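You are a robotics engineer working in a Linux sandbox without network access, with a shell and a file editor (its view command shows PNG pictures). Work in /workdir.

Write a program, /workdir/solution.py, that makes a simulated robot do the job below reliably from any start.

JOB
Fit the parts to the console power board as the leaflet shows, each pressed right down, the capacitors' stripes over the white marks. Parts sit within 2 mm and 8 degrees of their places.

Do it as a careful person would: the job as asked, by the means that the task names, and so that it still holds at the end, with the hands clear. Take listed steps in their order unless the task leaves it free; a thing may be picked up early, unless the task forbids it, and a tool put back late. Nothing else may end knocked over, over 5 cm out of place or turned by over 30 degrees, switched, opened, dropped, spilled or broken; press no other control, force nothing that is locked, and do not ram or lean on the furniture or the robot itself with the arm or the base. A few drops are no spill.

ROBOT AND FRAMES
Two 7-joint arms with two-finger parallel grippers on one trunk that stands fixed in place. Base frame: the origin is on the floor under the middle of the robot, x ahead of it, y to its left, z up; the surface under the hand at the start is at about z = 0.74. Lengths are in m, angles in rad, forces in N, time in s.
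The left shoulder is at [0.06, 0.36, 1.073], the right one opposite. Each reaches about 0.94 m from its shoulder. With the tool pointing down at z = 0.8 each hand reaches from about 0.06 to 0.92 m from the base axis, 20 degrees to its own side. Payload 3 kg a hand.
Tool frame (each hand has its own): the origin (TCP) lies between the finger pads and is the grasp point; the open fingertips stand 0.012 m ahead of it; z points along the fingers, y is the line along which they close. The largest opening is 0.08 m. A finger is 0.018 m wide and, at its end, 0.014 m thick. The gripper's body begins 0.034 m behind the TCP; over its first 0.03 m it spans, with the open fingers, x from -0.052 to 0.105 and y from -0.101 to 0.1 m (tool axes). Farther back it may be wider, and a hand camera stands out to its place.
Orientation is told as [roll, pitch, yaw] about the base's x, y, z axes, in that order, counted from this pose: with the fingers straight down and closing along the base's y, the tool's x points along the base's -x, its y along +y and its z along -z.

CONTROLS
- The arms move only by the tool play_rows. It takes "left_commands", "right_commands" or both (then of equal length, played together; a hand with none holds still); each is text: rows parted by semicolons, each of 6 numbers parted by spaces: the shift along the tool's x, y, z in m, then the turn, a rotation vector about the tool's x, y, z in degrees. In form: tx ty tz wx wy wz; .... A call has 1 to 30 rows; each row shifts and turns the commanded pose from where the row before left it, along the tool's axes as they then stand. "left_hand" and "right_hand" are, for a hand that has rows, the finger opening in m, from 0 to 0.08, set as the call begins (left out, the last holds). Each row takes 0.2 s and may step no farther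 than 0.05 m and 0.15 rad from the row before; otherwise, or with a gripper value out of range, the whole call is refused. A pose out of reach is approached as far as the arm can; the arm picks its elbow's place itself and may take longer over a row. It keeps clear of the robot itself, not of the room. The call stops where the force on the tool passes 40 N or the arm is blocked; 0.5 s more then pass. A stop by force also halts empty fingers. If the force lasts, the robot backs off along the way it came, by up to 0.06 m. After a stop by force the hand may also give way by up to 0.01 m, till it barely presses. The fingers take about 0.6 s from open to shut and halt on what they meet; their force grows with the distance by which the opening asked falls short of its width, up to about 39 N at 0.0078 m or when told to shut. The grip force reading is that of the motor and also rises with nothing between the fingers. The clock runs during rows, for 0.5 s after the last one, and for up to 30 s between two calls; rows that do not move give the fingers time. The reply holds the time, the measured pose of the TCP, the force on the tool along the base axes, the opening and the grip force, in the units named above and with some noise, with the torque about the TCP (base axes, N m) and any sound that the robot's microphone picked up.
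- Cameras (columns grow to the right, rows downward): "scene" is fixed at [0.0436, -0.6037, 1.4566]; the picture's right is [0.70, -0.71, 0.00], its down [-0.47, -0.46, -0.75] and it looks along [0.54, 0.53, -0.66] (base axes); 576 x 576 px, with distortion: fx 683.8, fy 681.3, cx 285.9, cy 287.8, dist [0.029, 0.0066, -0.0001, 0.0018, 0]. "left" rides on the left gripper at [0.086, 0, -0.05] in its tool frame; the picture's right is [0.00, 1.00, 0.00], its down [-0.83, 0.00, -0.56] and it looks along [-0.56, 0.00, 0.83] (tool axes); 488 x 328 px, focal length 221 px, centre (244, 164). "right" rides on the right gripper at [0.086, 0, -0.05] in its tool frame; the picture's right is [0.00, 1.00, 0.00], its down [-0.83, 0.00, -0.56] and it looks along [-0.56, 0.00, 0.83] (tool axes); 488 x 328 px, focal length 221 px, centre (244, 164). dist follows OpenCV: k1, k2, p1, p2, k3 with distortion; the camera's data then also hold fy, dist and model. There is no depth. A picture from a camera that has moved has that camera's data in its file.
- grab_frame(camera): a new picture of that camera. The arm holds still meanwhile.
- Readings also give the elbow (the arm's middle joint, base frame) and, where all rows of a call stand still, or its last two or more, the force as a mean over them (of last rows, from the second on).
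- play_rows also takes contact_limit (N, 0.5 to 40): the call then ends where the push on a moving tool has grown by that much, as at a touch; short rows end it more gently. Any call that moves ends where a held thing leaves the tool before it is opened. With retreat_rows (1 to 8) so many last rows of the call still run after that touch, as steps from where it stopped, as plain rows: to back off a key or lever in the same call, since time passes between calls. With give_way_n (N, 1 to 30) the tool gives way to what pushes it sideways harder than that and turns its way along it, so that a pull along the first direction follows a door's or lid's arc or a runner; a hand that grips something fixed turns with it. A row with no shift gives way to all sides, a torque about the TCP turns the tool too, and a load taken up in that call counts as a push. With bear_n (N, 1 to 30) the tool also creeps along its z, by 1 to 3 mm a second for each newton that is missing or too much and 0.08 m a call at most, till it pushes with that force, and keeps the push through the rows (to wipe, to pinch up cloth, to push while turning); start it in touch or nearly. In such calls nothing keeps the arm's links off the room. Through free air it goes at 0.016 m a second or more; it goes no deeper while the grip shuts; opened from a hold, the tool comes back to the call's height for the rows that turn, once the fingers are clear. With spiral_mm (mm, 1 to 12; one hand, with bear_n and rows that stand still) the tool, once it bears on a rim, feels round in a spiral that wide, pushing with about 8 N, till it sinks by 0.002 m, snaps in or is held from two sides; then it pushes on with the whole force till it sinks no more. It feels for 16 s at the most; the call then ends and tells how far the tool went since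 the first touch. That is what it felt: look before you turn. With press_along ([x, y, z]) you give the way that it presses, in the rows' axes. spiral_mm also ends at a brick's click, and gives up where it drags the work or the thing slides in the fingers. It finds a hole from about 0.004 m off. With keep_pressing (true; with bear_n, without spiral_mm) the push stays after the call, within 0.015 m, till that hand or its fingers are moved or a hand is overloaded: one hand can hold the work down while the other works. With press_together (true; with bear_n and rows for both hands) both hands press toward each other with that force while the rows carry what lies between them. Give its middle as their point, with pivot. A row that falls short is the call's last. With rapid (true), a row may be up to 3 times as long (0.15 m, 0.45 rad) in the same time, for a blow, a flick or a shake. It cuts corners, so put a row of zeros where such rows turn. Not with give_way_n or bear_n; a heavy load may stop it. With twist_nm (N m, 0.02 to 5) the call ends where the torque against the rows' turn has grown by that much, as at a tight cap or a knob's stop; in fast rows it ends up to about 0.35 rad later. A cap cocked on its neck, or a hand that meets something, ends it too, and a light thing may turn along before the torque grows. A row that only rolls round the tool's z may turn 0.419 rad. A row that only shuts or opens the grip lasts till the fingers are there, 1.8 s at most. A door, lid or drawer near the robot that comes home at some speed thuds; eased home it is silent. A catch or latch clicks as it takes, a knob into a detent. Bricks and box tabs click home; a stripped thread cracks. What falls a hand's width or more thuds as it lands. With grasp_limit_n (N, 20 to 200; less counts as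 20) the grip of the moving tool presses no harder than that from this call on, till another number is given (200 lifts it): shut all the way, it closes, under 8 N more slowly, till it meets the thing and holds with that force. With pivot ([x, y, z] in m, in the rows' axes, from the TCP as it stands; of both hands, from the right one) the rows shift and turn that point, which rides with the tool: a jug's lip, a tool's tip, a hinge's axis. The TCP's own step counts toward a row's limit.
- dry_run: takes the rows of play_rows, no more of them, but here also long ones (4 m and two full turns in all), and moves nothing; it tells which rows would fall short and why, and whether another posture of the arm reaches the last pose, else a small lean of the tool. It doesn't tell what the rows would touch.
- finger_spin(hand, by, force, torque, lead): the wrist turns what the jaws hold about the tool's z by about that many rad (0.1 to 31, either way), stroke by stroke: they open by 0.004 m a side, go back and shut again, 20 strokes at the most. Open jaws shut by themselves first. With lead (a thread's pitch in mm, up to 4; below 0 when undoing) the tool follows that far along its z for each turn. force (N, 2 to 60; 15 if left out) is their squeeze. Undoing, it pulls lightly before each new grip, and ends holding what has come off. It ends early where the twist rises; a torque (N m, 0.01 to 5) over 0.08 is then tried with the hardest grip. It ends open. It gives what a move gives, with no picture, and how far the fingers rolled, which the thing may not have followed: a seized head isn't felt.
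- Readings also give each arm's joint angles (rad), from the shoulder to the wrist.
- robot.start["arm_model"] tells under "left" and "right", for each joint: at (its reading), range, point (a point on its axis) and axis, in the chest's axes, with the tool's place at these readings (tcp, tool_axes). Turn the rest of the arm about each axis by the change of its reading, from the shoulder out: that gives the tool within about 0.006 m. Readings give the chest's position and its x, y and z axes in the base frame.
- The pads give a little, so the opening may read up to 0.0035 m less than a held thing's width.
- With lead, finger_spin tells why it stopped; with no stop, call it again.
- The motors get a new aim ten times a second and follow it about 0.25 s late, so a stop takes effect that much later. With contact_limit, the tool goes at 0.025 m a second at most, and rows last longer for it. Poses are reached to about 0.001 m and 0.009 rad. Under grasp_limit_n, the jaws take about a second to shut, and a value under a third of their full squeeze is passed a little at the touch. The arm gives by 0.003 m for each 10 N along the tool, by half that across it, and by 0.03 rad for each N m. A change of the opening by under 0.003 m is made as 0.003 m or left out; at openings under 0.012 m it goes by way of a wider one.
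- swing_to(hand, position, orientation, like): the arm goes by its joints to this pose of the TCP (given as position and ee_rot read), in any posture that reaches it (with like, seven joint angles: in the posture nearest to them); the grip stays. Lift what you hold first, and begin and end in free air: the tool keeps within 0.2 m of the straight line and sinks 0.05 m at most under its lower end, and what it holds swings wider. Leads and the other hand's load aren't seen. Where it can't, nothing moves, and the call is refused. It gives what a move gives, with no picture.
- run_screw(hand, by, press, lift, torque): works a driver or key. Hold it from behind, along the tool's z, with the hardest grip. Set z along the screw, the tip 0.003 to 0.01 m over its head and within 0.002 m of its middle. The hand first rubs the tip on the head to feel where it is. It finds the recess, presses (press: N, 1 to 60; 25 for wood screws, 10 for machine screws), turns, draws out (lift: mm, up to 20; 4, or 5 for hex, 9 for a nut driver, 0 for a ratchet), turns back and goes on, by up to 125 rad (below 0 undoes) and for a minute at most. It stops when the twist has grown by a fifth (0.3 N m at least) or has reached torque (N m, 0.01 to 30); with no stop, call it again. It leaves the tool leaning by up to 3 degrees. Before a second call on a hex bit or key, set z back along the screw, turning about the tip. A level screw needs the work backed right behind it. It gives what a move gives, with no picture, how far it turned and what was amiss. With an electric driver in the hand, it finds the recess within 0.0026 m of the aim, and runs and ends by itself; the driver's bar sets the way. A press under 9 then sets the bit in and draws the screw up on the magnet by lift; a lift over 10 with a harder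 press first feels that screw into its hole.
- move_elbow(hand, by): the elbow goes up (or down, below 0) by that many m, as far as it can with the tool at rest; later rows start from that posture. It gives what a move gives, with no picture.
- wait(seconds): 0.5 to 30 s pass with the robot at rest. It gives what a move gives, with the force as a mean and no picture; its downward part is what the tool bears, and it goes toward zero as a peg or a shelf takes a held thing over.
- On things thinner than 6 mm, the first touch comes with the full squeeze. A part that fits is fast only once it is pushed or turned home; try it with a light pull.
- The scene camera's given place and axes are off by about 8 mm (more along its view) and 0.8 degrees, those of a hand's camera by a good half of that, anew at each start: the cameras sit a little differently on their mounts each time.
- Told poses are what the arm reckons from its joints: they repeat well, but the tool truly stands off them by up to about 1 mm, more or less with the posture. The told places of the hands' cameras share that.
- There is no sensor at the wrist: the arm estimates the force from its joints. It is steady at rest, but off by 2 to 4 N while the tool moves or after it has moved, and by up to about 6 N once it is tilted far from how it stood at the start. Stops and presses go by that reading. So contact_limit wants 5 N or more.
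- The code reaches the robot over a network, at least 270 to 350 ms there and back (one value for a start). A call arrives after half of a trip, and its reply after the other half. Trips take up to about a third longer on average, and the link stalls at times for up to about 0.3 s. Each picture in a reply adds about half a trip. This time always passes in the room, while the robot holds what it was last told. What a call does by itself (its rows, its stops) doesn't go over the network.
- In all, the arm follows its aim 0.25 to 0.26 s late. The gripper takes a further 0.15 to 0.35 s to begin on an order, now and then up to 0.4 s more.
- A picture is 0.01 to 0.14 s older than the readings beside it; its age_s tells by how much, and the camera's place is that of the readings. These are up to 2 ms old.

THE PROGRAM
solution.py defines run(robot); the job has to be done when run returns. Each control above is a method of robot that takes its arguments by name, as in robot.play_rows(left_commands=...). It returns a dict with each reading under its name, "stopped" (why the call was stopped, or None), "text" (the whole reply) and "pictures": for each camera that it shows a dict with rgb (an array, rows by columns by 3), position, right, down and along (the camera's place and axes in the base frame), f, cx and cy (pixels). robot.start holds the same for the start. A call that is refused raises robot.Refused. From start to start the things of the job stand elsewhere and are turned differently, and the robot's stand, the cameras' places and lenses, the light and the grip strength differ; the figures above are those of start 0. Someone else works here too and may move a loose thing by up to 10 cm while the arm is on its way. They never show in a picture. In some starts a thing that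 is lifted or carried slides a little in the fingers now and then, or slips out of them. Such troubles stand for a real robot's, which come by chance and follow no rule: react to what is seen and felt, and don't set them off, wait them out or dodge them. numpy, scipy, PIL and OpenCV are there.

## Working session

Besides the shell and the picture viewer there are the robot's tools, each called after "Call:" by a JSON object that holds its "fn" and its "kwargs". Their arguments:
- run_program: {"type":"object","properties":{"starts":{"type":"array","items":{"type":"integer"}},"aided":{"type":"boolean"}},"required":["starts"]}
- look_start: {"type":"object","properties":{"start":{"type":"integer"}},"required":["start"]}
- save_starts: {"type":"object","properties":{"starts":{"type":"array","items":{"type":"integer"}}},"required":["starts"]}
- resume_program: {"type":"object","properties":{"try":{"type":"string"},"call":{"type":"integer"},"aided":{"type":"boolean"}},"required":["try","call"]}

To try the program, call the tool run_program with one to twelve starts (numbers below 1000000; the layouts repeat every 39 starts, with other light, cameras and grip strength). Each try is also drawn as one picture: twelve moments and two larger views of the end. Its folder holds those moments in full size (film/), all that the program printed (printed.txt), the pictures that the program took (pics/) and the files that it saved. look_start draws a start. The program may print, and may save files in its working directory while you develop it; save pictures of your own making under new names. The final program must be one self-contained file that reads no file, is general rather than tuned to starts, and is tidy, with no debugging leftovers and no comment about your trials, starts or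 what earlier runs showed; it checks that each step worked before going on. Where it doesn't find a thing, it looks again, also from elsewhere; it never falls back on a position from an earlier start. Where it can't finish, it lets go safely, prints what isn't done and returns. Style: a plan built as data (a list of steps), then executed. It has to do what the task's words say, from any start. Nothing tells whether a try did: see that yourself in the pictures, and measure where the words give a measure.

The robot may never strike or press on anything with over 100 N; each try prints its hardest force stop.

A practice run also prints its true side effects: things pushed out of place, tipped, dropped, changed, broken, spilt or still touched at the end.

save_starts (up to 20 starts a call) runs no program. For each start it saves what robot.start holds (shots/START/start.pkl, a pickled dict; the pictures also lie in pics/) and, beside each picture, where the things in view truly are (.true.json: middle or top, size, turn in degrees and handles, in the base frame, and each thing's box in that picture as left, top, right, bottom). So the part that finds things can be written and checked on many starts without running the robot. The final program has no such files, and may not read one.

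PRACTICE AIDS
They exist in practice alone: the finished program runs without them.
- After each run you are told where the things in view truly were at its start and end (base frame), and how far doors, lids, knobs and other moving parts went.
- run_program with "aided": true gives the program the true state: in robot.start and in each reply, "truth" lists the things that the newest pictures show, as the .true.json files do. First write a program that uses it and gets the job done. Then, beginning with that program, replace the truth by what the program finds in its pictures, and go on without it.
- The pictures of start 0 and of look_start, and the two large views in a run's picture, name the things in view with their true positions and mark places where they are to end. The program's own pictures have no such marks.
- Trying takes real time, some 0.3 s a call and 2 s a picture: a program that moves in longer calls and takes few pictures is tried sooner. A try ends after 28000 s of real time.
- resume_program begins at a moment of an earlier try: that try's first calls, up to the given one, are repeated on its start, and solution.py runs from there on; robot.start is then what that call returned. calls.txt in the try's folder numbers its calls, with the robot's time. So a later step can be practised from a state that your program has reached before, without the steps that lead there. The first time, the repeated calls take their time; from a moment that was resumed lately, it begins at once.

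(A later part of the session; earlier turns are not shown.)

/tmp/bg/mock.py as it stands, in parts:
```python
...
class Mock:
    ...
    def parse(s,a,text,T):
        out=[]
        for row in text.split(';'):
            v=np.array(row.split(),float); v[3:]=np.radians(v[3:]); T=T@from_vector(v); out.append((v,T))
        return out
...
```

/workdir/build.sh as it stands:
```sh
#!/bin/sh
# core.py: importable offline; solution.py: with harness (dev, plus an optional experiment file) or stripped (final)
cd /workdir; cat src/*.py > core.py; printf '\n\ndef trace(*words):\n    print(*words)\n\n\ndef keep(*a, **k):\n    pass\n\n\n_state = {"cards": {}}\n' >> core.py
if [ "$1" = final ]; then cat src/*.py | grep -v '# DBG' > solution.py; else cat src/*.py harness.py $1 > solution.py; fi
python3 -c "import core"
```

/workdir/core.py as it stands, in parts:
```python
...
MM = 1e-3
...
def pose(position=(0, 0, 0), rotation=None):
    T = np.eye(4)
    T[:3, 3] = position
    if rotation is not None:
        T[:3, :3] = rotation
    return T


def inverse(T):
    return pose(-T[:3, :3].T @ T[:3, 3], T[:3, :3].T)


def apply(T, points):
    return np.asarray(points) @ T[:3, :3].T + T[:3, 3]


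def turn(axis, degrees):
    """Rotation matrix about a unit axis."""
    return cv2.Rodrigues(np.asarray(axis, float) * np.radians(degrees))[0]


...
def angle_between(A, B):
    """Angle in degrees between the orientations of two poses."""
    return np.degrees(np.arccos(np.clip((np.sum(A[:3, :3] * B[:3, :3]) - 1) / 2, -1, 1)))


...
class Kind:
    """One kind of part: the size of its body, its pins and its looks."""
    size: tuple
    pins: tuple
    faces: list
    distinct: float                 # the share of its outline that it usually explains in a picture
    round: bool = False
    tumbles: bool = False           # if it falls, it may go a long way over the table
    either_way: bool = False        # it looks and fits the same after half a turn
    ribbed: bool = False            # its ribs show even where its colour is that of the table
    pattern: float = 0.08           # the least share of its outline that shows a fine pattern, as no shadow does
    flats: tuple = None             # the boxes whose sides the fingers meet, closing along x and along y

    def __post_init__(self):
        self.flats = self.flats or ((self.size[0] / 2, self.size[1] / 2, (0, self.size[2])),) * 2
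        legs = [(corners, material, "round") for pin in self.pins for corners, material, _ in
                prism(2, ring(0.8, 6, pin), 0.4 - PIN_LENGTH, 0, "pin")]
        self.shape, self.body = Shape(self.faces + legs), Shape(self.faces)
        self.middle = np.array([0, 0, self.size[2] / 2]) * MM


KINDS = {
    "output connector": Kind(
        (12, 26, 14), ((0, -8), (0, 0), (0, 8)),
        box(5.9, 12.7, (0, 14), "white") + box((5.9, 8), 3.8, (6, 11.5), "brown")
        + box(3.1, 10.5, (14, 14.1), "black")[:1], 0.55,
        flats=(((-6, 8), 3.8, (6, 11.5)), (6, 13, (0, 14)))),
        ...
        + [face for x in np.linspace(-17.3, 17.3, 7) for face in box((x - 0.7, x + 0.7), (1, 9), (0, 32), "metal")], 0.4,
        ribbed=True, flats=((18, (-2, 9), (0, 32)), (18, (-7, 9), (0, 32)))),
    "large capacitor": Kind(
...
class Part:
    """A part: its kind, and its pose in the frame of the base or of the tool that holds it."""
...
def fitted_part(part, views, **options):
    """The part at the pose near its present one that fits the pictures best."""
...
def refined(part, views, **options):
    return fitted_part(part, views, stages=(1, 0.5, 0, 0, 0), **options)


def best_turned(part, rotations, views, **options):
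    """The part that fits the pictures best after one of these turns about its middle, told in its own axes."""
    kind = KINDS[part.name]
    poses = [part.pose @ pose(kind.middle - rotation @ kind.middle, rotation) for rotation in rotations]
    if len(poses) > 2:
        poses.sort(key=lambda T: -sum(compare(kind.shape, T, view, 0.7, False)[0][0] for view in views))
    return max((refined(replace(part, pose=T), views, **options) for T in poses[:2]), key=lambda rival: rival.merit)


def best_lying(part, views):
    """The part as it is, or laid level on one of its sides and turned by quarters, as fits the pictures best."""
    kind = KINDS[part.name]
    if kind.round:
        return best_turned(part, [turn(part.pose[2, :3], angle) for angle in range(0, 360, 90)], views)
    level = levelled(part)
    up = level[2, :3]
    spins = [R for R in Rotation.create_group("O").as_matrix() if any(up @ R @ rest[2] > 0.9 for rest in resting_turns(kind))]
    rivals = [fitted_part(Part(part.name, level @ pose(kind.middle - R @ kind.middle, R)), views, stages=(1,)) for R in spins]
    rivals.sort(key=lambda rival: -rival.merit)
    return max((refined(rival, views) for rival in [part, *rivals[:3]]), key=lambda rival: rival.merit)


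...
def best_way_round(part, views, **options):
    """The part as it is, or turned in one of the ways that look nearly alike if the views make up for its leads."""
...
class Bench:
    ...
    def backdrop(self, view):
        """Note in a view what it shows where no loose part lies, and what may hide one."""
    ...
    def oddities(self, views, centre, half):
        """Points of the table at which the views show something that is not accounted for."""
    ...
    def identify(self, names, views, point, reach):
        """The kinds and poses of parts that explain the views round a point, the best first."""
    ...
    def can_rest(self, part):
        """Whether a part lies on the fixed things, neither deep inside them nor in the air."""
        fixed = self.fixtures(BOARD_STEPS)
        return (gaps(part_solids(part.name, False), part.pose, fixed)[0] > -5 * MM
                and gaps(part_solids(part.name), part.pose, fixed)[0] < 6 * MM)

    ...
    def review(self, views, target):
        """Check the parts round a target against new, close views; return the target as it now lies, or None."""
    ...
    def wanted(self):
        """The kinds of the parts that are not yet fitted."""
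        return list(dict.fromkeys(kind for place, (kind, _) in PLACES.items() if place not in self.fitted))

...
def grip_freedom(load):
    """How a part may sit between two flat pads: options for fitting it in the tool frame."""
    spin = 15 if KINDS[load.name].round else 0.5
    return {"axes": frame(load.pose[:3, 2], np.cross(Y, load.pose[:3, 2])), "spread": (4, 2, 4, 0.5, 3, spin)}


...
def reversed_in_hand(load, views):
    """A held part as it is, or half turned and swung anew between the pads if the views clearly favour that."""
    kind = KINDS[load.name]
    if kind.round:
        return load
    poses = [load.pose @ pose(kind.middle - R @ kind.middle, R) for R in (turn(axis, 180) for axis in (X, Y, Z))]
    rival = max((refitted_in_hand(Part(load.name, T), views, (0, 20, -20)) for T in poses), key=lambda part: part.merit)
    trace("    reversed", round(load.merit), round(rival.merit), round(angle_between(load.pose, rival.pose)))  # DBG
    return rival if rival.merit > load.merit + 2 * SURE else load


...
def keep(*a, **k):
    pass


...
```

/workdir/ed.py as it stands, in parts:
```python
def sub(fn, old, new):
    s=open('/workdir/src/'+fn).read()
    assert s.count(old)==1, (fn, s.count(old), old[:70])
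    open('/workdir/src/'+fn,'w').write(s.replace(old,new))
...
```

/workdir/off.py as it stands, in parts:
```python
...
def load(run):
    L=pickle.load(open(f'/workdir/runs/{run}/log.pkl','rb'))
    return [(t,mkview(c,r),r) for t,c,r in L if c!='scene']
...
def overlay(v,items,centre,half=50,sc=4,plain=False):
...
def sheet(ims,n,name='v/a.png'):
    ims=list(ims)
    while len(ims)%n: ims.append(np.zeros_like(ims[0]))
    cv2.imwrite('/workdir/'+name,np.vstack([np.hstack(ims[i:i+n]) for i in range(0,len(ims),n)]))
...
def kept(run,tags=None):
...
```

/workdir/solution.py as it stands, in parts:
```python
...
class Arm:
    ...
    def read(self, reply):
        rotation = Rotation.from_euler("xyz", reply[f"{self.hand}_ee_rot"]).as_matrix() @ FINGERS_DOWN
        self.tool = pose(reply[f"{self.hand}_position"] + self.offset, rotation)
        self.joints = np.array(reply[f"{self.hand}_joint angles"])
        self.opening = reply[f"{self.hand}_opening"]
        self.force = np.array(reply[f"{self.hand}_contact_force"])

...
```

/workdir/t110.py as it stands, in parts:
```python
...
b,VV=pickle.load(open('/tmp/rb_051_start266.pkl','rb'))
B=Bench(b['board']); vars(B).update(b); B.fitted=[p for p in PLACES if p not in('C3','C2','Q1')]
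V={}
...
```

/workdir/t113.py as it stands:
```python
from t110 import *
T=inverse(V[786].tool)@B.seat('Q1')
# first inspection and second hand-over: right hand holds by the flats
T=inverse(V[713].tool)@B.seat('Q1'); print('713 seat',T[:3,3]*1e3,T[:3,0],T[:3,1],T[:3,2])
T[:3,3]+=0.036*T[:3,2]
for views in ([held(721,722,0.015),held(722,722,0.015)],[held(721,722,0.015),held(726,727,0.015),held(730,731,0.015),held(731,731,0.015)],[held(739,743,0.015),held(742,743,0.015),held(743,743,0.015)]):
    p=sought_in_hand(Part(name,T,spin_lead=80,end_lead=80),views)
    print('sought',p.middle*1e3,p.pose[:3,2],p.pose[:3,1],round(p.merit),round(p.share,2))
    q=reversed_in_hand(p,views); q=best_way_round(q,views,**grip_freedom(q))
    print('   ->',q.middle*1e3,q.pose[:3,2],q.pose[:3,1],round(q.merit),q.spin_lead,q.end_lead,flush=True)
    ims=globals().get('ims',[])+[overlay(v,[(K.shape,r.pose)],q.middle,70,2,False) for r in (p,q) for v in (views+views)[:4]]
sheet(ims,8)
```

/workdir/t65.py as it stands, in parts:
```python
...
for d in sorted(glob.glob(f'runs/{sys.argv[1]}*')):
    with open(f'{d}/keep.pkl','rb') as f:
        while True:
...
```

View /workdir/v/a.png

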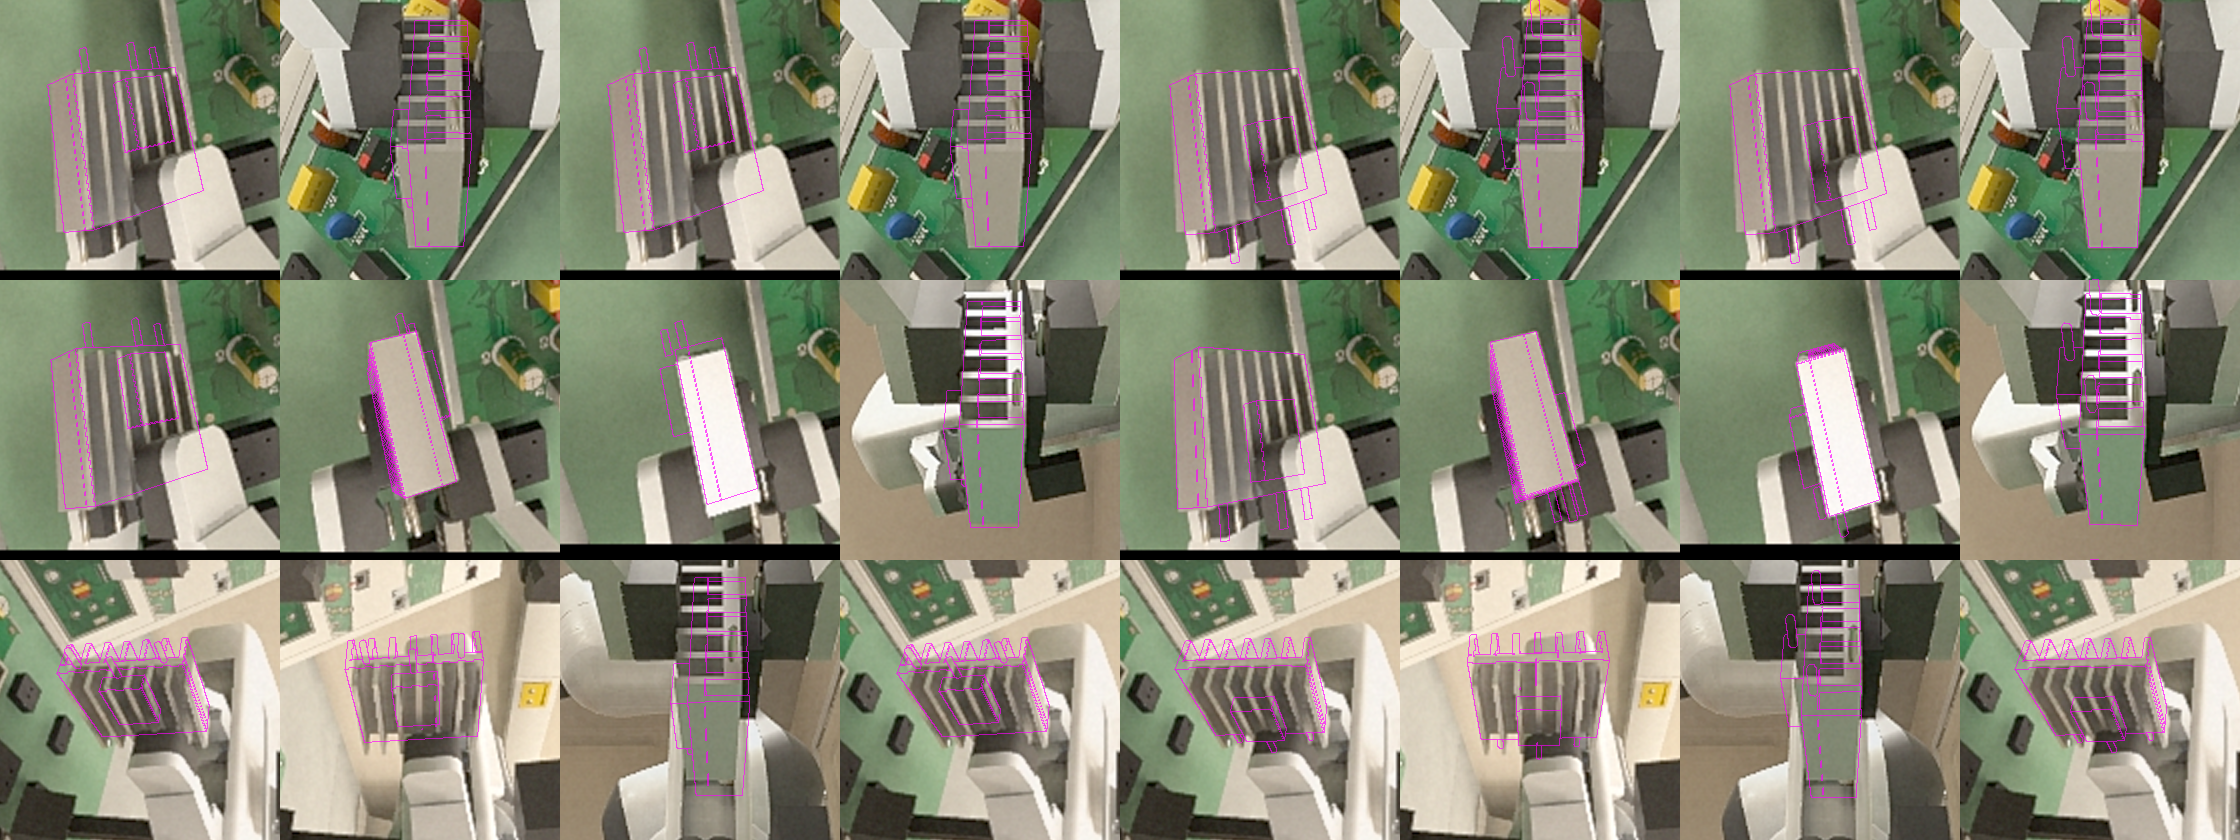

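```bash
cd /workdir && export OMP_NUM_THREADS=1 OPENBLAS_NUM_THREADS=1; cp core.py /tmp/core_before_pivot.py; cat > /tmp/e.py <<'EOF'
from ed import *
sub('20_models.py','''    flats: tuple = None ''','''    overhang: float = 0.0           # how far along y the middle of its bulk lies from that of its footprint
    flats: tuple = None ''')
sub('20_models.py','''        self.middle = np.array([0, 0, self.size[2] / 2]) * MM
''','''        self.middle = np.array([0, 0, self.size[2] / 2]) * MM

    def turned(self, T, rotation):
        """The pose of such a part after a turn, told in its own axes, that leaves its bulk in place."""
        pivot = self.middle + self.overhang * MM * Y
        return T @ pose(pivot - rotation @ pivot, rotation)
''')
sub('20_models.py','''        ribbed=True, flats=''','''        ribbed=True, overhang=3.5, flats=''')
sub('70_bench.py','''    poses = [part.pose @ pose(kind.middle - rotation @ kind.middle, rotation) for rotation in rotations]
''','''    poses = [kind.turned(part.pose, rotation) for rotation in rotations]
''')
sub('70_bench.py','''level @ pose(kind.middle - R @ kind.middle, R)), views''','''kind.turned(level, R)), views''')
sub('70_bench.py','''after one of these turns about its middle, told in its own axes''','''after one of these turns, told in its own axes''')
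sub('85_fitter.py','''    poses = [load.pose @ pose(kind.middle - R @ kind.middle, R) for R in (turn(axis, 180) for axis in (X, Y, Z))]
''','''    poses = [kind.turned(load.pose, turn(axis, 180)) for axis in (X, Y, Z)]
''')
EOF
PYTHONPATH=/workdir python3 /tmp/e.py && ./build.sh >/dev/null; cp /tmp/final_v2.py solution.py
cat > t114.py <<'EOF'
from t110 import *
near=[B.backdrop(V[k]) for k in (672,675,678)]
c=[B.backdrop(V[k]) for k in (665,668)]
od=B.oddities(near+c,apply(inverse(B.tray),B.board[:3,3])[:2]+(0,-0.11),np.array((0.1,0.05))); print(od*1e3)
ims=[]
for p in B.identify([name],near,od[0],12*MM):
    print('found',p.middle*1e3,p.pose[:3,2],p.pose[:3,1],round(p.merit))
    for oh in (0,3.5):
        K.overhang=oh
        q=best_way_round(best_lying(Part(name,p.pose),near),near)
        print(oh,'review',q.middle*1e3,q.pose[:3,2],q.pose[:3,1],round(q.merit),q.spin_lead,q.end_lead)
        ims+=[overlay(v,[(K.shape,q.pose)],q.middle,50,4,False) for v in near]
ims+=[overlay(v,[],q.middle,50,4,True) for v in near]
sheet(ims,3,'v/b.png')
EOF
timeout 100 python3 t114.py; timeout 250 python3 t113.py
```

```text
[[427.2   29.11 756.87]]
found [425.05  27.76 766.84] [-0.99 -0.14  0.02] [-0.14  0.99 -0.07] 576
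    spin 574 -21 175 had 0 now 595
    ends 574 291 had 0 now 283
0 review [425.07  27.73 766.84] [-0.99 -0.15  0.02] [-0.15  0.99 -0.07] 574 594.5915474430199 283.02787374690695
    spin 574 346 176 had 0 now 228
    ends 574 434 had 0 now 139
3.5 review [425.07  27.73 766.84] [-0.99 -0.15  0.02] [-0.15  0.99 -0.07] 574 227.61345307440786 139.44979383259852
713 seat [-3.21  0.22 67.67] [1. 0. 0.] [ 0. -1. -0.] [ 0.  0. -1.]
sought [ 0.28  3.87 18.74] [ 0.07  0.   -1.  ] [ 0.01 -1.   -0.  ] 412 0.29
    reversed 412 535 179
    spin 535 500 180 had 0 now 35
    ends 535 508 had 0 now 27
   -> [ 2.09 -1.34 17.56] [-0.15  0.01  0.99] [-0.    1.   -0.01] 535 35.21375591661433 27.121816891492188
sought [ 1.19  5.75 19.43] [ 0.08 -0.   -1.  ] [ 0. -1.  0.] 815 0.34
    reversed 815 1147 179
    spin 1147 925 180 had 0 now 222
    ends 1147 958 had 0 now 190
   -> [ 1.73 -1.3  17.96] [-0.14  0.01  0.99] [ 0.01  1.   -0.01] 1147 221.86652561122003 189.60833537297924
sought [ 1.91  3.61 23.46] [ 0.09  0.01 -1.  ] [ 0.01 -1.   -0.01] 296 0.14
    reversed 296 420 180
    spin 420 304 180 had 0 now 116
    ends 420 414 had 0 now 7
   -> [ 2.63 -1.41 20.94] [ 0.2  -0.   -0.98] [-0.01  1.   -0.  ] 420 116.3642941925043 6.555120634670516
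```

View /workdir/v/a.png

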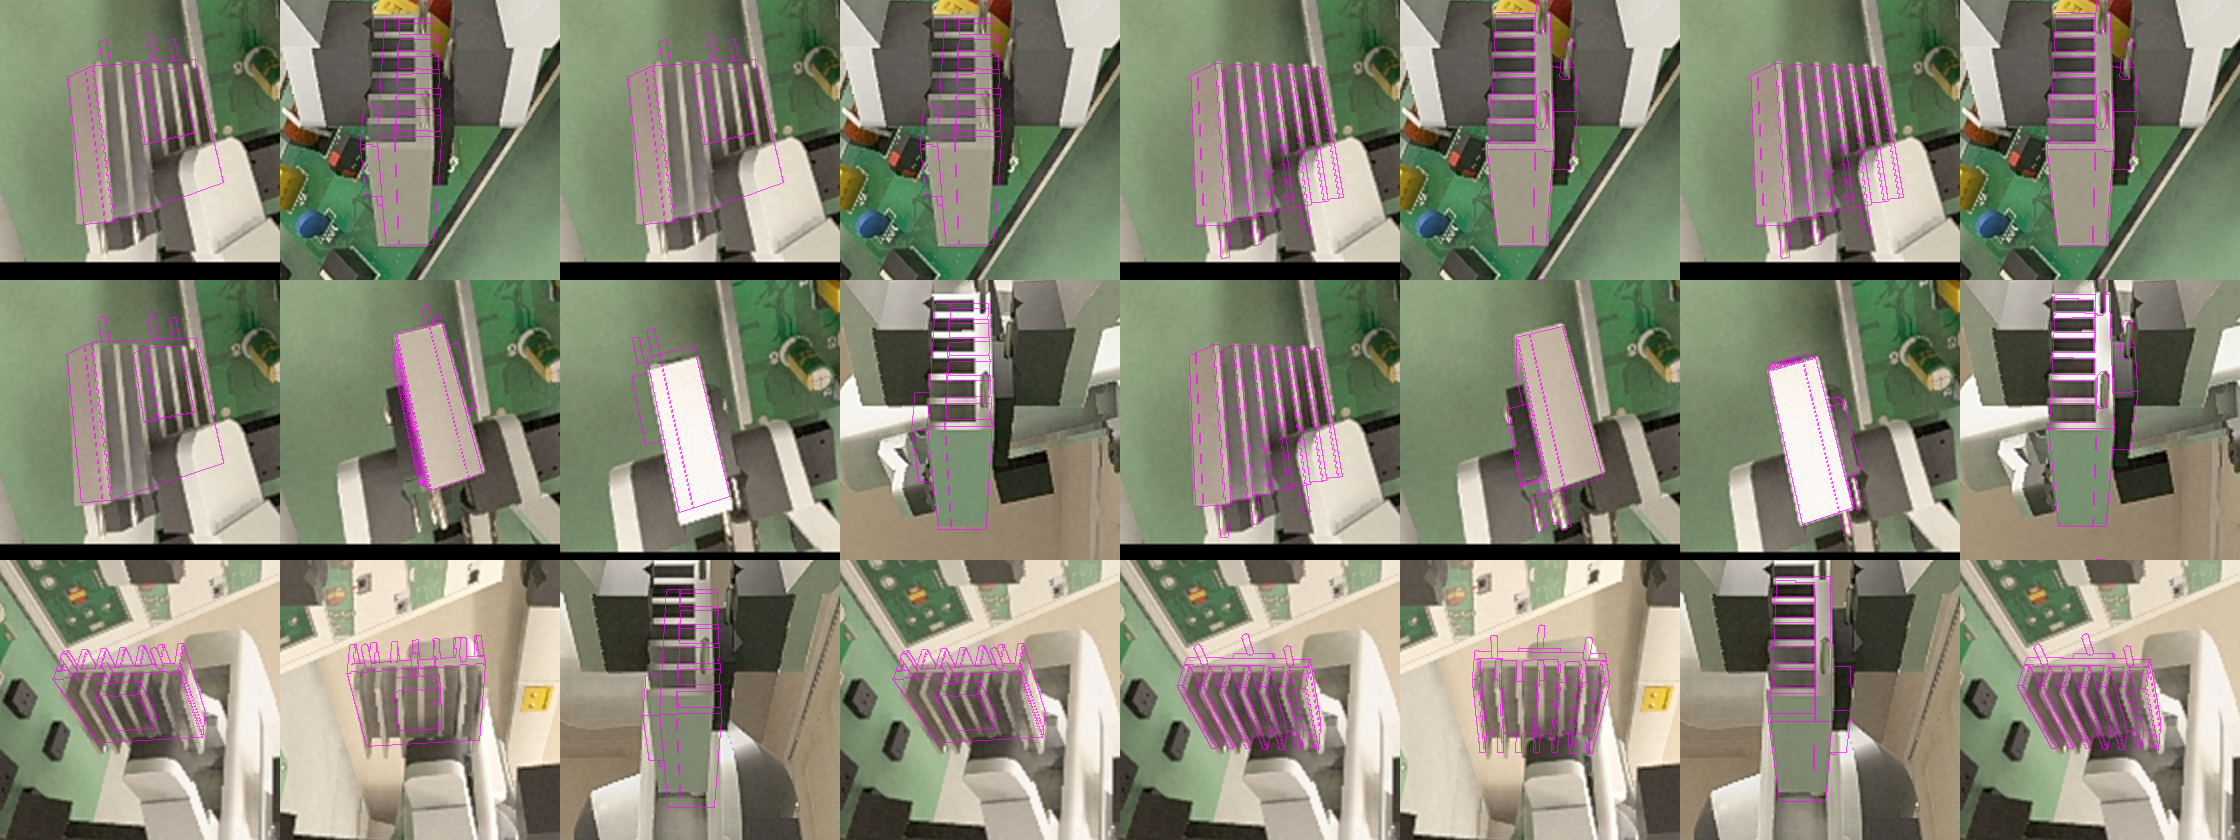

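View /workdir/v/b.png

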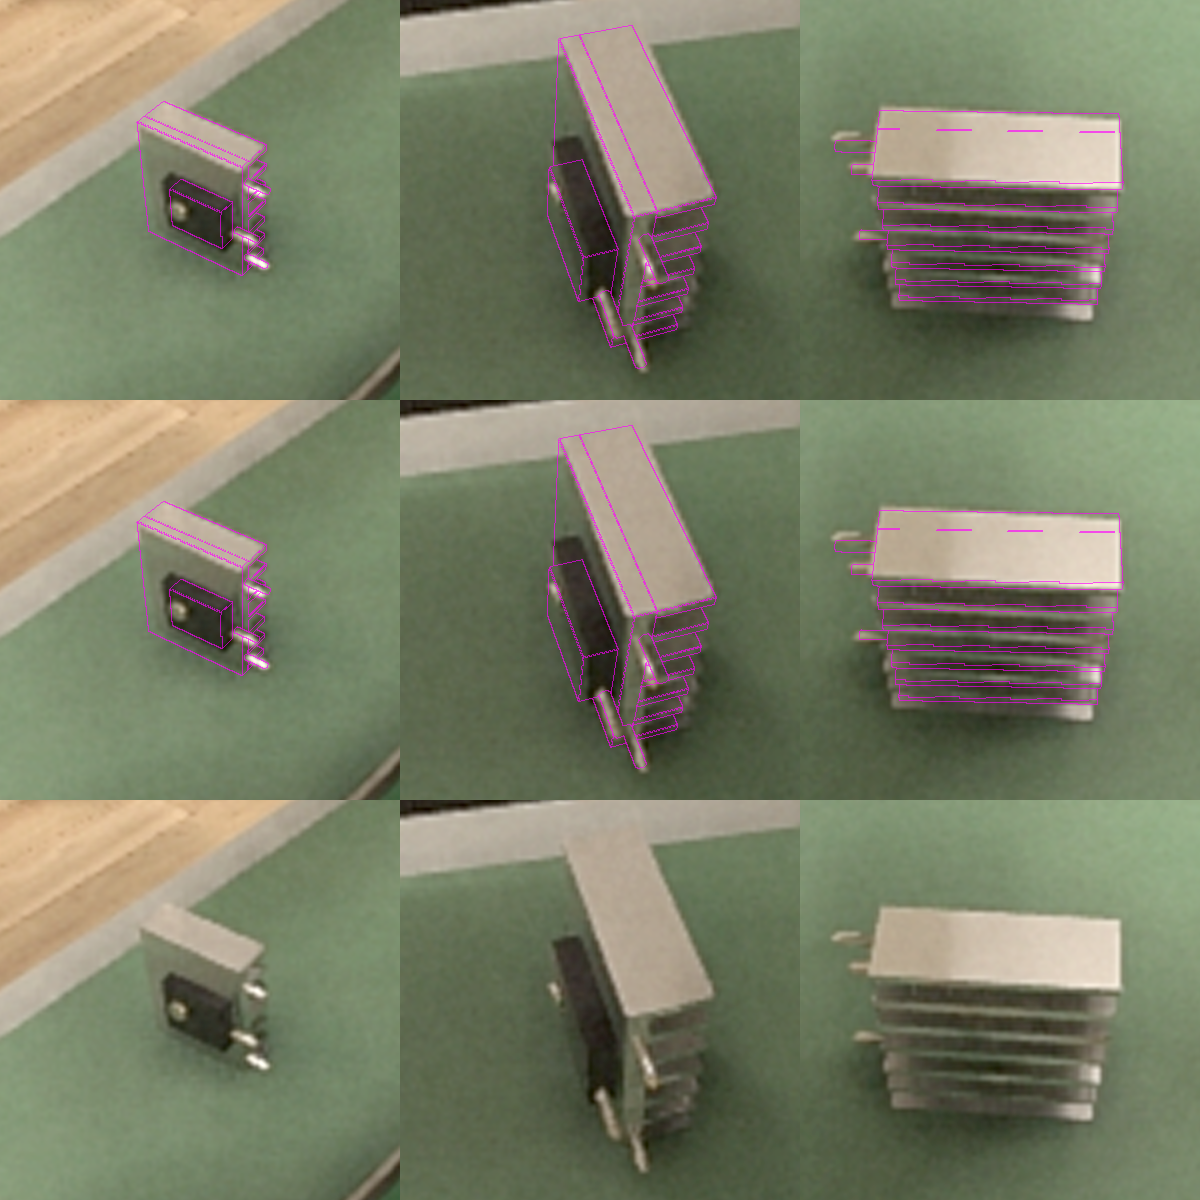

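```bash
cd /workdir && export OMP_NUM_THREADS=1 OPENBLAS_NUM_THREADS=1; cat > t115.py <<'EOF'
from t110 import *
import glob,os
core.trace=lambda *a:None
S=[B.backdrop(V[k]) for k in (665,668,672)]; near=[B.backdrop(V[k]) for k in (675,678)]
P=np.array([0.4272,0.0291,0.757])
for oh in (0,3.5):
    K.overhang=oh
    for p in B.identify(B.wanted(),S,P,12*MM):
        print('found',p.name,p.middle*1e3,p.pose[:3,2],p.pose[:3,1],round(p.merit))
        B.loose=[p]; q=B.review(near,p)
        print(oh,'review',q.middle*1e3,q.pose[:3,2],q.pose[:3,1],round(q.merit),q.spin_lead,q.end_lead,flush=True)
K.overhang=3.5
t0=time.time()
for d in sorted(glob.glob('runs/04[68]_*')+glob.glob('runs/050_*')+glob.glob('runs/041_*'),reverse=True):
    run=os.path.basename(d)
    if not os.path.exists(d+'/keep.pkl') or time.time()-t0>170: continue
    try: L=kept(run,['measure'])
    except Exception as e: print(run,'err',repr(e)[:60]); continue
    for tag,call,vs,th in L:
        a,bf=th['after'],th['before']
        if KINDS[a.name].round or not (a.name==name or len(vs)>2): continue
        p=replace(refined(a,vs,**grip_freedom(a)),spin_lead=bf.spin_lead,end_lead=bf.end_lead)
        r=reversed_in_hand(p,vs); q=best_way_round(r,vs,**grip_freedom(r))
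        ang=angle_between(q.pose,a.pose)
        print(run,call,a.name,len(vs),'merit',round(p.merit),round(q.merit),'leads',round(min(999,a.spin_lead)),round(min(999,a.end_lead)),'->',round(min(999,q.spin_lead)),round(min(999,q.end_lead)),'CHANGED %d'%ang if ang>10 else '',flush=True)
EOF
timeout 260 python3 t115.py
```

```text
found transistor heat sink [425.5   28.91 765.67] [-1.   -0.09 -0.02] [-0.09  1.   -0.02] 1165
0 review [423.29  37.47 767.63] [ 1.    0.01 -0.09] [ 0.   -1.   -0.04] 346 388.48609582543855 50.89023794617481
found transistor heat sink [425.5   28.91 765.67] [-1.   -0.09 -0.02] [-0.09  1.   -0.02] 1165
3.5 review [423.29  37.47 767.63] [ 1.    0.01 -0.09] [ 0.   -1.   -0.04] 346 208.2396084177194 50.89023794617481
050_start305 411 film capacitor 3 merit 348 348 leads 999 59 -> 999 229 
050_start305 442 film capacitor 3 merit 400 400 leads 999 36 -> 999 89 
050_start305 453 film capacitor 3 merit 446 446 leads 999 54 -> 999 50 
050_start305 482 film capacitor 3 merit 454 454 leads 999 74 -> 999 73 
050_start305 507 film capacitor 3 merit 475 475 leads 999 87 -> 999 83 
050_start305 554 film capacitor 3 merit 459 459 leads 999 109 -> 999 284 
050_start305 565 film capacitor 3 merit 460 460 leads 999 123 -> 999 119 
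050_start305 594 film capacitor 3 merit 463 463 leads 999 118 -> 999 116 
050_start305 621 film capacitor 3 merit 470 470 leads 999 119 -> 999 120 
050_start304 1286 transistor heat sink 2 merit 502 502 leads 407 290 -> 586 298 
050_start303 1723 transistor heat sink 3 merit 664 664 leads 524 197 -> 295 297 
050_start303 1734 transistor heat sink 3 merit 377 377 leads 402 218 -> 202 239 
050_start302 485 film capacitor 3 merit 564 564 leads 999 62 -> 999 61 
050_start302 884 disc varistor 3 merit 93 93 leads 999 103 -> 999 105 
050_start302 1747 transistor heat sink 2 merit 340 340 leads 393 177 -> 374 174 
050_start301 202 output connector 3 merit 275 275 leads 74 144 -> 74 148 
050_start301 1617 transistor heat sink 2 merit 555 555 leads 415 301 -> 749 339 
050_start300 558 disc varistor 3 merit 81 81 leads 999 135 -> 999 148 
050_start300 1356 transistor heat sink 2 merit 507 507 leads 365 221 -> 736 231 
048_start262 559 transistor heat sink 2 merit 571 571 leads 511 374 -> 719 360 
048_start242 287 mains connector 3 merit 452 452 leads 264 144 -> 265 133 
048_start242 809 transistor heat sink 2 merit 428 428 leads 349 302 -> 608 264 
048_start241 373 copper choke 3 merit 758 758 leads 999 463 -> 999 462 
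048_start241 591 transistor heat sink 2 merit 687 687 leads 558 289 -> 869 293 
048_start241 615 transistor heat sink 3 merit 1648 1648 leads 999 579 -> 737 584 
048_start240 636 transistor heat sink 2 merit 389 389 leads 408 235 -> 414 170 
048_start239 600 transistor heat sink 2 merit 354 354 leads 397 156 -> 371 158 
048_start238 549 transistor heat sink 2 merit 390 390 leads 470 188 -> 400 188 
048_start237 680 transistor heat sink 2 merit 376 376 leads 418 224 -> 478 228 
048_start236 571 transistor heat sink 2 merit 542 542 leads 464 355 -> 677 356 
048_start235 586 transistor heat sink 2 merit 452 452 leads 345 243 -> 605 267 
048_start234 573 transistor heat sink 2 merit 507 507 leads 421 349 -> 721 337 
048_start233 490 transistor heat sink 2 merit 416 416 leads 358 372 -> 751 392 
048_start232 570 transistor heat sink 2 merit 526 526 leads 451 343 -> 566 369 
046_start231 537 transistor heat sink 2 merit 480 480 leads 435 277 -> 564 256 
046_start230 570 transistor heat sink 2 merit 399 399 leads 443 228 -> 472 235 
046_start229 163 mains connector 3 merit 467 467 leads 196 178 -> 199 178 
046_start228 514 transistor heat sink 2 merit 394 394 leads 488 228 -> 494 224 
046_start227 601 transistor heat sink 2 merit 274 274 leads 364 171 -> 336 173 
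046_start226 351 copper choke 3 merit 981 981 leads 999 690 -> 999 703 
046_start226 362 copper choke 3 merit 973 973 leads 999 791 -> 999 796 
046_start226 639 transistor heat sink 2 merit 511 511 leads 443 385 -> 648 393 
046_start225 116 output connector 3 merit 603 603 leads 78 202 -> 77 203 
046_start225 573 transistor heat sink 2 merit 470 470 leads 371 374 -> 700 351 
046_start224 574 transistor heat sink 2 merit 630 630 leads 505 252 -> 840 304 
046_start223 109 output connector 3 merit 535 535 leads 133 243 -> 131 255 
046_start222 285 film capacitor 3 merit 933 933 leads 999 174 -> 999 174 
046_start222 466 transformer 3 merit 1461 1461 leads 305 953 -> 300 942 
046_start222 661 transistor heat sink 2 merit 372 372 leads 445 200 -> 462 185 
046_start222 695 transistor heat sink 3 merit 1257 1257 leads 999 492 -> 624 488 
046_start221 684 transistor heat sink 2 merit 340 340 leads 300 313 -> 578 340 
046_start220 703 transistor heat sink 2 merit 471 471 leads 474 220 -> 484 217 
041_start219 609 transistor heat sink 2 merit 511 511 leads 417 375 -> 709 356 
041_start218 521 transistor heat sink 3 merit 811 811 leads 689 298 -> 999 286 
041_start217 295 bridge rectifier 3 merit 333 333 leads 91 236 -> 91 234 
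041_start217 569 transistor heat sink 2 merit 367 367 leads 306 204 -> 596 214 
041_start216 606 transistor heat sink 2 merit 468 468 leads 407 270 -> 609 246 
041_start215 653 transistor heat sink 2 merit 563 563 leads 528 307 -> 755 312 
041_start214 612 transistor heat sink 2 merit 380 380 leads 439 228 -> 440 232 
041_start213 578 transistor heat sink 2 merit 436 436 leads 393 362 -> 588 366 
041_start212 424 bridge rectifier 3 merit 454 454 leads 120 399 -> 97 382 
041_start212 702 transistor heat sink 2 merit 643 643 leads 507 434 -> 889 430 
041_start210 544 transistor heat sink 2 merit 460 460 leads 414 272 -> 631 321 
041_start209 515 transistor heat sink 2 merit 477 477 leads 387 354 -> 611 351 
041_start208 520 transistor heat sink 2 merit 383 383 leads 437 185 -> 463 189 
041_start207 637 transistor heat sink 2 merit 353 353 leads 304 353 -> 620 346 
```

```bash
cd /workdir && export OMP_NUM_THREADS=1 OPENBLAS_NUM_THREADS=1; cat > t116.py <<'EOF'
from t110 import *
S=[B.backdrop(V[k]) for k in (665,668,672)]; near=[B.backdrop(V[k]) for k in (675,678)]
P=np.array([0.4272,0.0291,0.757])
def s(tag,q): print(tag,q.name,q.middle*1e3,q.pose[:3,2],q.pose[:3,1],'gain',round(q.gain),'share',round(q.share,2),'rip',round(q.ripple,2),'merit',round(q.merit),q.credible,B.can_rest(q),flush=True)
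p=B.identify(B.wanted(),S,P,12*MM)[0]; s('found',p)
a=fitted_part(Part(name,p.pose),near,stages=()); s('as is',a)
k=fitted_part(Part(name,p.pose),near); s('kept',k)
r=refined(Part(name,p.pose),near); s('refined',r)
I=B.identify(B.wanted(),near,p.middle,7*MM)
for q in I: s('ident',q)
for t in [k]+I:
    l=best_lying(Part(name,t.pose),near); s('lying',l)
    w=best_way_round(l,near); s('way',w)
sheet([overlay(v,[(K.shape,q.pose)],p.middle,50,3,False) for v in near for q in (a,k,r,I[0],w)],5)
EOF
timeout 100 python3 t116.py; sed -n '/^def compare/,$p' src/40_fit.py; sed -n '/def look_around/,/^    def /p' src/80_work.py
```

```text
found transistor heat sink [425.5   28.91 765.67] [-1.   -0.09 -0.02] [-0.09  1.   -0.02] gain 353 share 0.39 rip 0.43 merit 1165 True True
as is transistor heat sink [425.5   28.91 765.67] [-1.   -0.09 -0.02] [-0.09  1.   -0.02] gain 117 share 0.15 rip 0.46 merit 274 True True
kept transistor heat sink [424.77  27.57 767.54] [-0.99 -0.15  0.04] [-0.16  0.98 -0.07] gain 115 share 0.15 rip 0.46 merit 259 True True
refined transistor heat sink [424.88  28.49 767.1 ] [-1.   -0.1   0.02] [-0.1   0.99 -0.04] gain 138 share 0.18 rip 0.46 merit 317 True True
ident transistor heat sink [423.43  37.02 767.38] [ 1.    0.01 -0.08] [ 0.01 -1.   -0.02] gain 175 share 0.24 rip 0.44 merit 340 True True
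lying transistor heat sink [423.66  36.28 767.02] [ 1.    0.03 -0.07] [ 0.03 -1.    0.01] gain 190 share 0.26 rip 0.44 merit 370 True True
    spin 370 167 178 had 0 now 203
    ends 370 301 had 0 now 68
way transistor heat sink [423.66  36.28 767.02] [ 1.    0.03 -0.07] [ 0.03 -1.    0.01] gain 190 share 0.26 rip 0.44 merit 370 True True
lying transistor heat sink [423.29  37.47 767.63] [ 1.    0.01 -0.09] [ 0.   -1.   -0.04] gain 177 share 0.24 rip 0.44 merit 346 True True
    spin 346 138 176 had 0 now 208
    ends 346 295 had 0 now 51
way transistor heat sink [423.29  37.47 767.63] [ 1.    0.01 -0.09] [ 0.   -1.   -0.04] gain 177 share 0.24 rip 0.44 merit 346 True True
def compare(shape, T, view, soften=0.0, steps=True, whole=None):
    """How well a posed shape explains a picture; as a piece of a `whole`, its faces may have any colour but its pins.

    Returns three areas in mm2 (what it explains better than the surroundings would, what it covers, and how much
    of that is finely patterned), and the normal equations for a step of the pose in the base frame."""
    fine = 2 if soften else 3
    sigma = np.hypot(0.75, soften)
    rim = int(1.5 + 1.5 * sigma)
    local = inverse(view.camera) @ T
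    pixels, depths = view.project(apply(T, (whole or shape).corners))
    x0, y0 = np.maximum(pixels.min(0) - rim - 5, 0).astype(int)
    x1, y1 = np.minimum(pixels.max(0) + rim + 6, view.rgb.shape[1::-1]).astype(int)
    if depths.min() < 0.03 or x1 - x0 < 20 or y1 - y0 < 20:
        return np.zeros(3), np.zeros((6, 6)), np.zeros(6)
    size = (x1 - x0, y1 - y0)
    labels, nearness = draw(shape, local, view.lens, (x0, y0, *size), fine)
    if whole not in (None, shape):
        nearness = draw(whole, local, view.lens, (x0, y0, *size), fine)[1]
    sharp = view.colours[y0:y1, x0:x1]
    picture = blurred(sharp, soften) if soften else sharp
    coarse = labels[fine // 2::fine, fine // 2::fine]
    nearness = nearness[fine // 2::fine, fine // 2::fine]
    around = np.ones((2 * rim + 1,) * 2, np.uint8)
    reach = cv2.dilate(nearness, around)
    nearness = np.where(nearness > 0, cv2.dilate(nearness, around[:3, :3]), reach)
    usable = (reach > 0) & ~(view.hidden[y0:y1, x0:x1] > nearness)

    inner = cv2.erode(coarse, around[:3, :3]) == cv2.dilate(coarse, around[:3, :3])
    weight = ((0.03 + inner) * usable).ravel()
    count = len(shape.materials) + 1
    total = np.bincount(coarse.ravel(), weight, count) + 1e-6
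    means = np.column_stack([np.bincount(coarse.ravel(), weight * sharp[..., c].ravel(), count) for c in range(3)])
    table = np.zeros((count, 4), np.float32)
    for label, material in enumerate(shape.materials, 1):
        play = 2.0 if whole and material != "pin" else 0.07
        table[label] = (*nearest_shade(means[label] / total[label], material, play, view.dim), 1)
    layer = blurred(cv2.resize(table[labels], size, interpolation=cv2.INTER_AREA), sigma)
    behind = background(view, np.s_[y0:y1, x0:x1], reach == 0, usable)
    seen, cover = picture[usable], layer[usable][:, 3]
    expected = layer[usable][:, :3] + (1 - cover[:, None]) * behind
    depth = 1 / nearness[usable]
    cell = (depth / view.lens[0] / MM) ** 2
    without, within = mismatch(seen, behind), mismatch(seen, expected)
    telling = np.ones(len(seen))
    if view.ground is not None:
        for ground, material, least in (("pad", "black", 1.0), ("other", "grey", 0.4), ("jaw", "black", 0.0)):
            on = view.ground[y0:y1, x0:x1][usable] == GROUNDS.index(ground)
            seen_odd, expected_odd = (mismatch(c[on], nearest_shade(c[on], material, 0.04, view.dim)) for c in (seen, expected))
            without[on] = np.minimum(without[on], seen_odd)
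            within[on] = np.minimum(within[on], np.maximum(seen_odd, expected_odd))
            telling[on] = np.clip(5 * np.maximum(seen_odd, expected_odd), least, 1)
    level = np.log(picture.mean(-1) + 0.05)
    ripple = (level - blurred(level, 2.0))[usable] ** 2
    areas = np.array([without - within, cover * telling, (cover > 0.9) * ripple / (ripple + 0.08 ** 2)]) @ cell
    if not steps:
        return areas, None, None

    rows, columns = np.nonzero(usable)
    rays = np.column_stack([(columns + x0 - view.lens[1]) / view.lens[0],
                            (rows + y0 - view.lens[2]) / view.lens[0], np.ones(len(rows))])
    slopes = []
    for dx, dy in ((1, 0), (0, 1)):
        slope = cv2.Sobel(layer, cv2.CV_32F, dx, dy, ksize=1, scale=0.5)[usable]
        slopes.append(contrast(slope[:, :3] - slope[:, 3:] * behind, expected))
    error = contrast(seen - expected, expected)
    trust = telling / (1 + np.sum(error ** 2, -1) / 4)
    along = np.stack([slopes[0], slopes[1], -slopes[0] * rays[:, :1] - slopes[1] * rays[:, 1:2]], -1)
    along = -(along * (view.lens[0] / depth)[:, None, None]) @ view.camera[:3, :3].T
    lever = apply(view.camera, rays * depth[:, None]) - apply(T, shape.corners.mean(0))
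    jacobian = np.concatenate([along, np.cross(lever[:, None], along)], -1)
    jacobian = (jacobian * np.sqrt(trust)[:, None, None]).reshape(-1, 6)
    error = (error * np.sqrt(trust)[:, None]).ravel()
    return areas, jacobian.T @ jacobian, jacobian.T @ error


def fit_shape(shape, T, views, spread=(5, 5, 3, 15, 15, 30), axes=np.eye(3), stages=(2, 2, 2, 1, 1, 1, 0, 0, 0, 0)):
    """The pose near T at which a shape fits the pictures best, and the areas of `compare` for each picture.

    `spread` is the doubt about T along and about the given axes, in mm and degrees."""
    centre = shape.corners.mean(0)
    basis = np.kron(np.eye(2), axes)
    scale = np.r_[np.array(spread[:3]) * MM, np.radians(spread[3:])]
    prior = basis @ np.diag(60 / scale ** 2) @ basis.T
    start = T
    for soften in stages:
        results = [compare(shape, T, view, soften) for view in views]
        off = np.r_[apply(T, centre) - apply(start, centre), to_vector(T @ inverse(start))[3:]]
        step = 1.4 * np.linalg.solve(sum(r[1] for r in results) + 1.4 * prior, sum(r[2] for r in results) - prior @ off)
        step /= max(1.0, np.linalg.norm(step[:3]) / (2 * MM), np.linalg.norm(step[3:]) / 0.2)
        T = pose(apply(T, centre)) @ from_vector(step) @ pose(-apply(T, centre)) @ T
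    return T, np.array([compare(shape, T, view, steps=False)[0] for view in views])

    def look_around(self, arm, point, yaw, distances, count=2):
        """Pictures of a point from different sides, as near to either side of this yaw as there is room."""
        views, sights = [], []
        first = 1 if nearest_turn(yaw_and_lean(arm.aim)[0], yaw) > yaw else -1
        offsets = (55, -55, 30, -30, 90, -90, 0, 130, -130, 180)
        viewers = [arm] if arm.load else [arm, self.rig.other(arm)]
        for apart, viewer, away, aside, offset in itertools.product((27, 15), viewers, distances, (0, 0.4, -0.4), offsets):
            rotation = pointing(yaw + first * offset + (0, 40, -20, 80, 20)[self.setbacks % 5])
            goal = viewpoint(point + aside * away * rotation[:, 1], away, rotation)
            sight = apply(goal, CAMERA_PLACE) - point
            sight /= np.linalg.norm(sight)
            if len(views) == count or len(sights) == count + 3:
                break
            if all(sight @ taken < np.cos(np.radians(apart)) for taken in sights) and (view := self.look_from(viewer, goal)):
                views += self.bench.best_views([self.bench.backdrop(view)], point)
                sights.append(sight)
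        return views

    def survey(self, arm, yaw=0):
```

View /workdir/v/a.png

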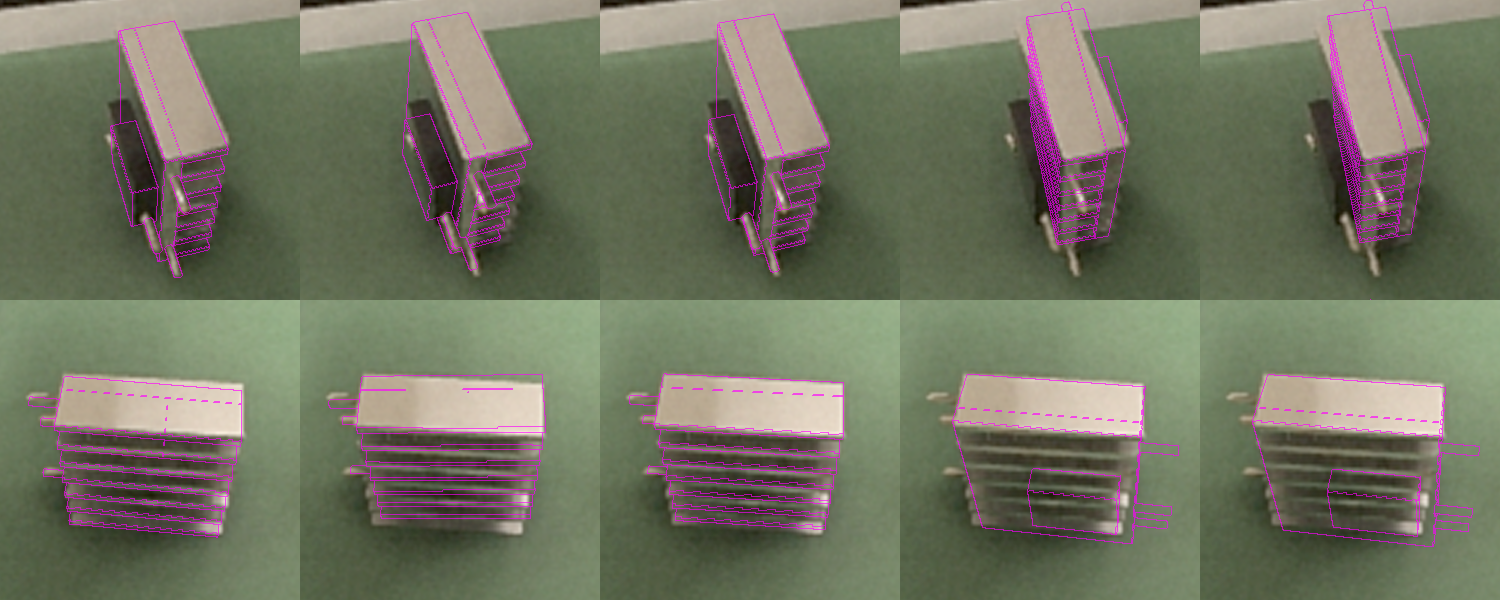

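```bash
cd /workdir && ./build.sh final && python3 lint.py solution.py; python3 -c "import ast;ast.parse(open('solution.py').read())" && diff /tmp/final_v2.py solution.py; cp solution.py /tmp/final_v3.py; rm -rf /tmp/src_v3; cp -r src /tmp/src_v3; md5sum solution.py
```

```text
undefined set()
unused imports set()
long lines []
leftovers []
2825 lines
193a194
>     overhang: float = 0.0           # how far along y the middle of its bulk lies from that of its footprint
202a204,208
>     def turned(self, T, rotation):
>         """The pose of such a part after a turn, told in its own axes, that leaves its bulk in place."""
>         pivot = self.middle + self.overhang * MM * Y
>         return T @ pose(pivot - rotation @ pivot, rotation)
> 
245c251
<         ribbed=True, flats=((18, (-2, 9), (0, 32)), (18, (-7, 9), (0, 32)))),
---
>         ribbed=True, overhang=3.5, flats=((18, (-2, 9), (0, 32)), (18, (-7, 9), (0, 32)))),
1327c1333
<     """The part that fits the pictures best after one of these turns about its middle, told in its own axes."""
---
>     """The part that fits the pictures best after one of these turns, told in its own axes."""
1329c1335
<     poses = [part.pose @ pose(kind.middle - rotation @ kind.middle, rotation) for rotation in rotations]
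---
>     poses = [kind.turned(part.pose, rotation) for rotation in rotations]
1343c1349
<     rivals = [fitted_part(Part(part.name, level @ pose(kind.middle - R @ kind.middle, R)), views, stages=(1,)) for R in spins]
---
>     rivals = [fitted_part(Part(part.name, kind.turned(level, R)), views, stages=(1,)) for R in spins]
1477c1483
<         steps = np.arange(-45, 46) * MM
---
>         steps = np.arange(-80, 81) * MM
2330a2337
> UNMOVED = 0.27              # the likeness of two views from which the board has stayed where it was
2371a2379,2388
> def reversed_in_hand(load, views):
>     """A held part as it is, or half turned and swung anew between the pads if the views clearly favour that."""
>     kind = KINDS[load.name]
>     if kind.round:
>         return load
>     poses = [kind.turned(load.pose, turn(axis, 180)) for axis in (X, Y, Z)]
>     rival = max((refitted_in_hand(Part(load.name, T), views, (0, 20, -20)) for T in poses), key=lambda part: part.merit)
>     return rival if rival.merit > load.merit + 2 * SURE else load
> 
> 
2555c2572
<             part = sought_in_hand(before, views)
---
>             part = reversed_in_hand(sought_in_hand(before, views), views)
2693c2710
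<         if likeness < 0.5:
---
>         if likeness < UNMOVED:
2695c2712
<         return likeness >= 0.5
---
>         return likeness >= UNMOVED
bb63bf2c67b657ed5a9cf4a62166dde4  solution.py
```

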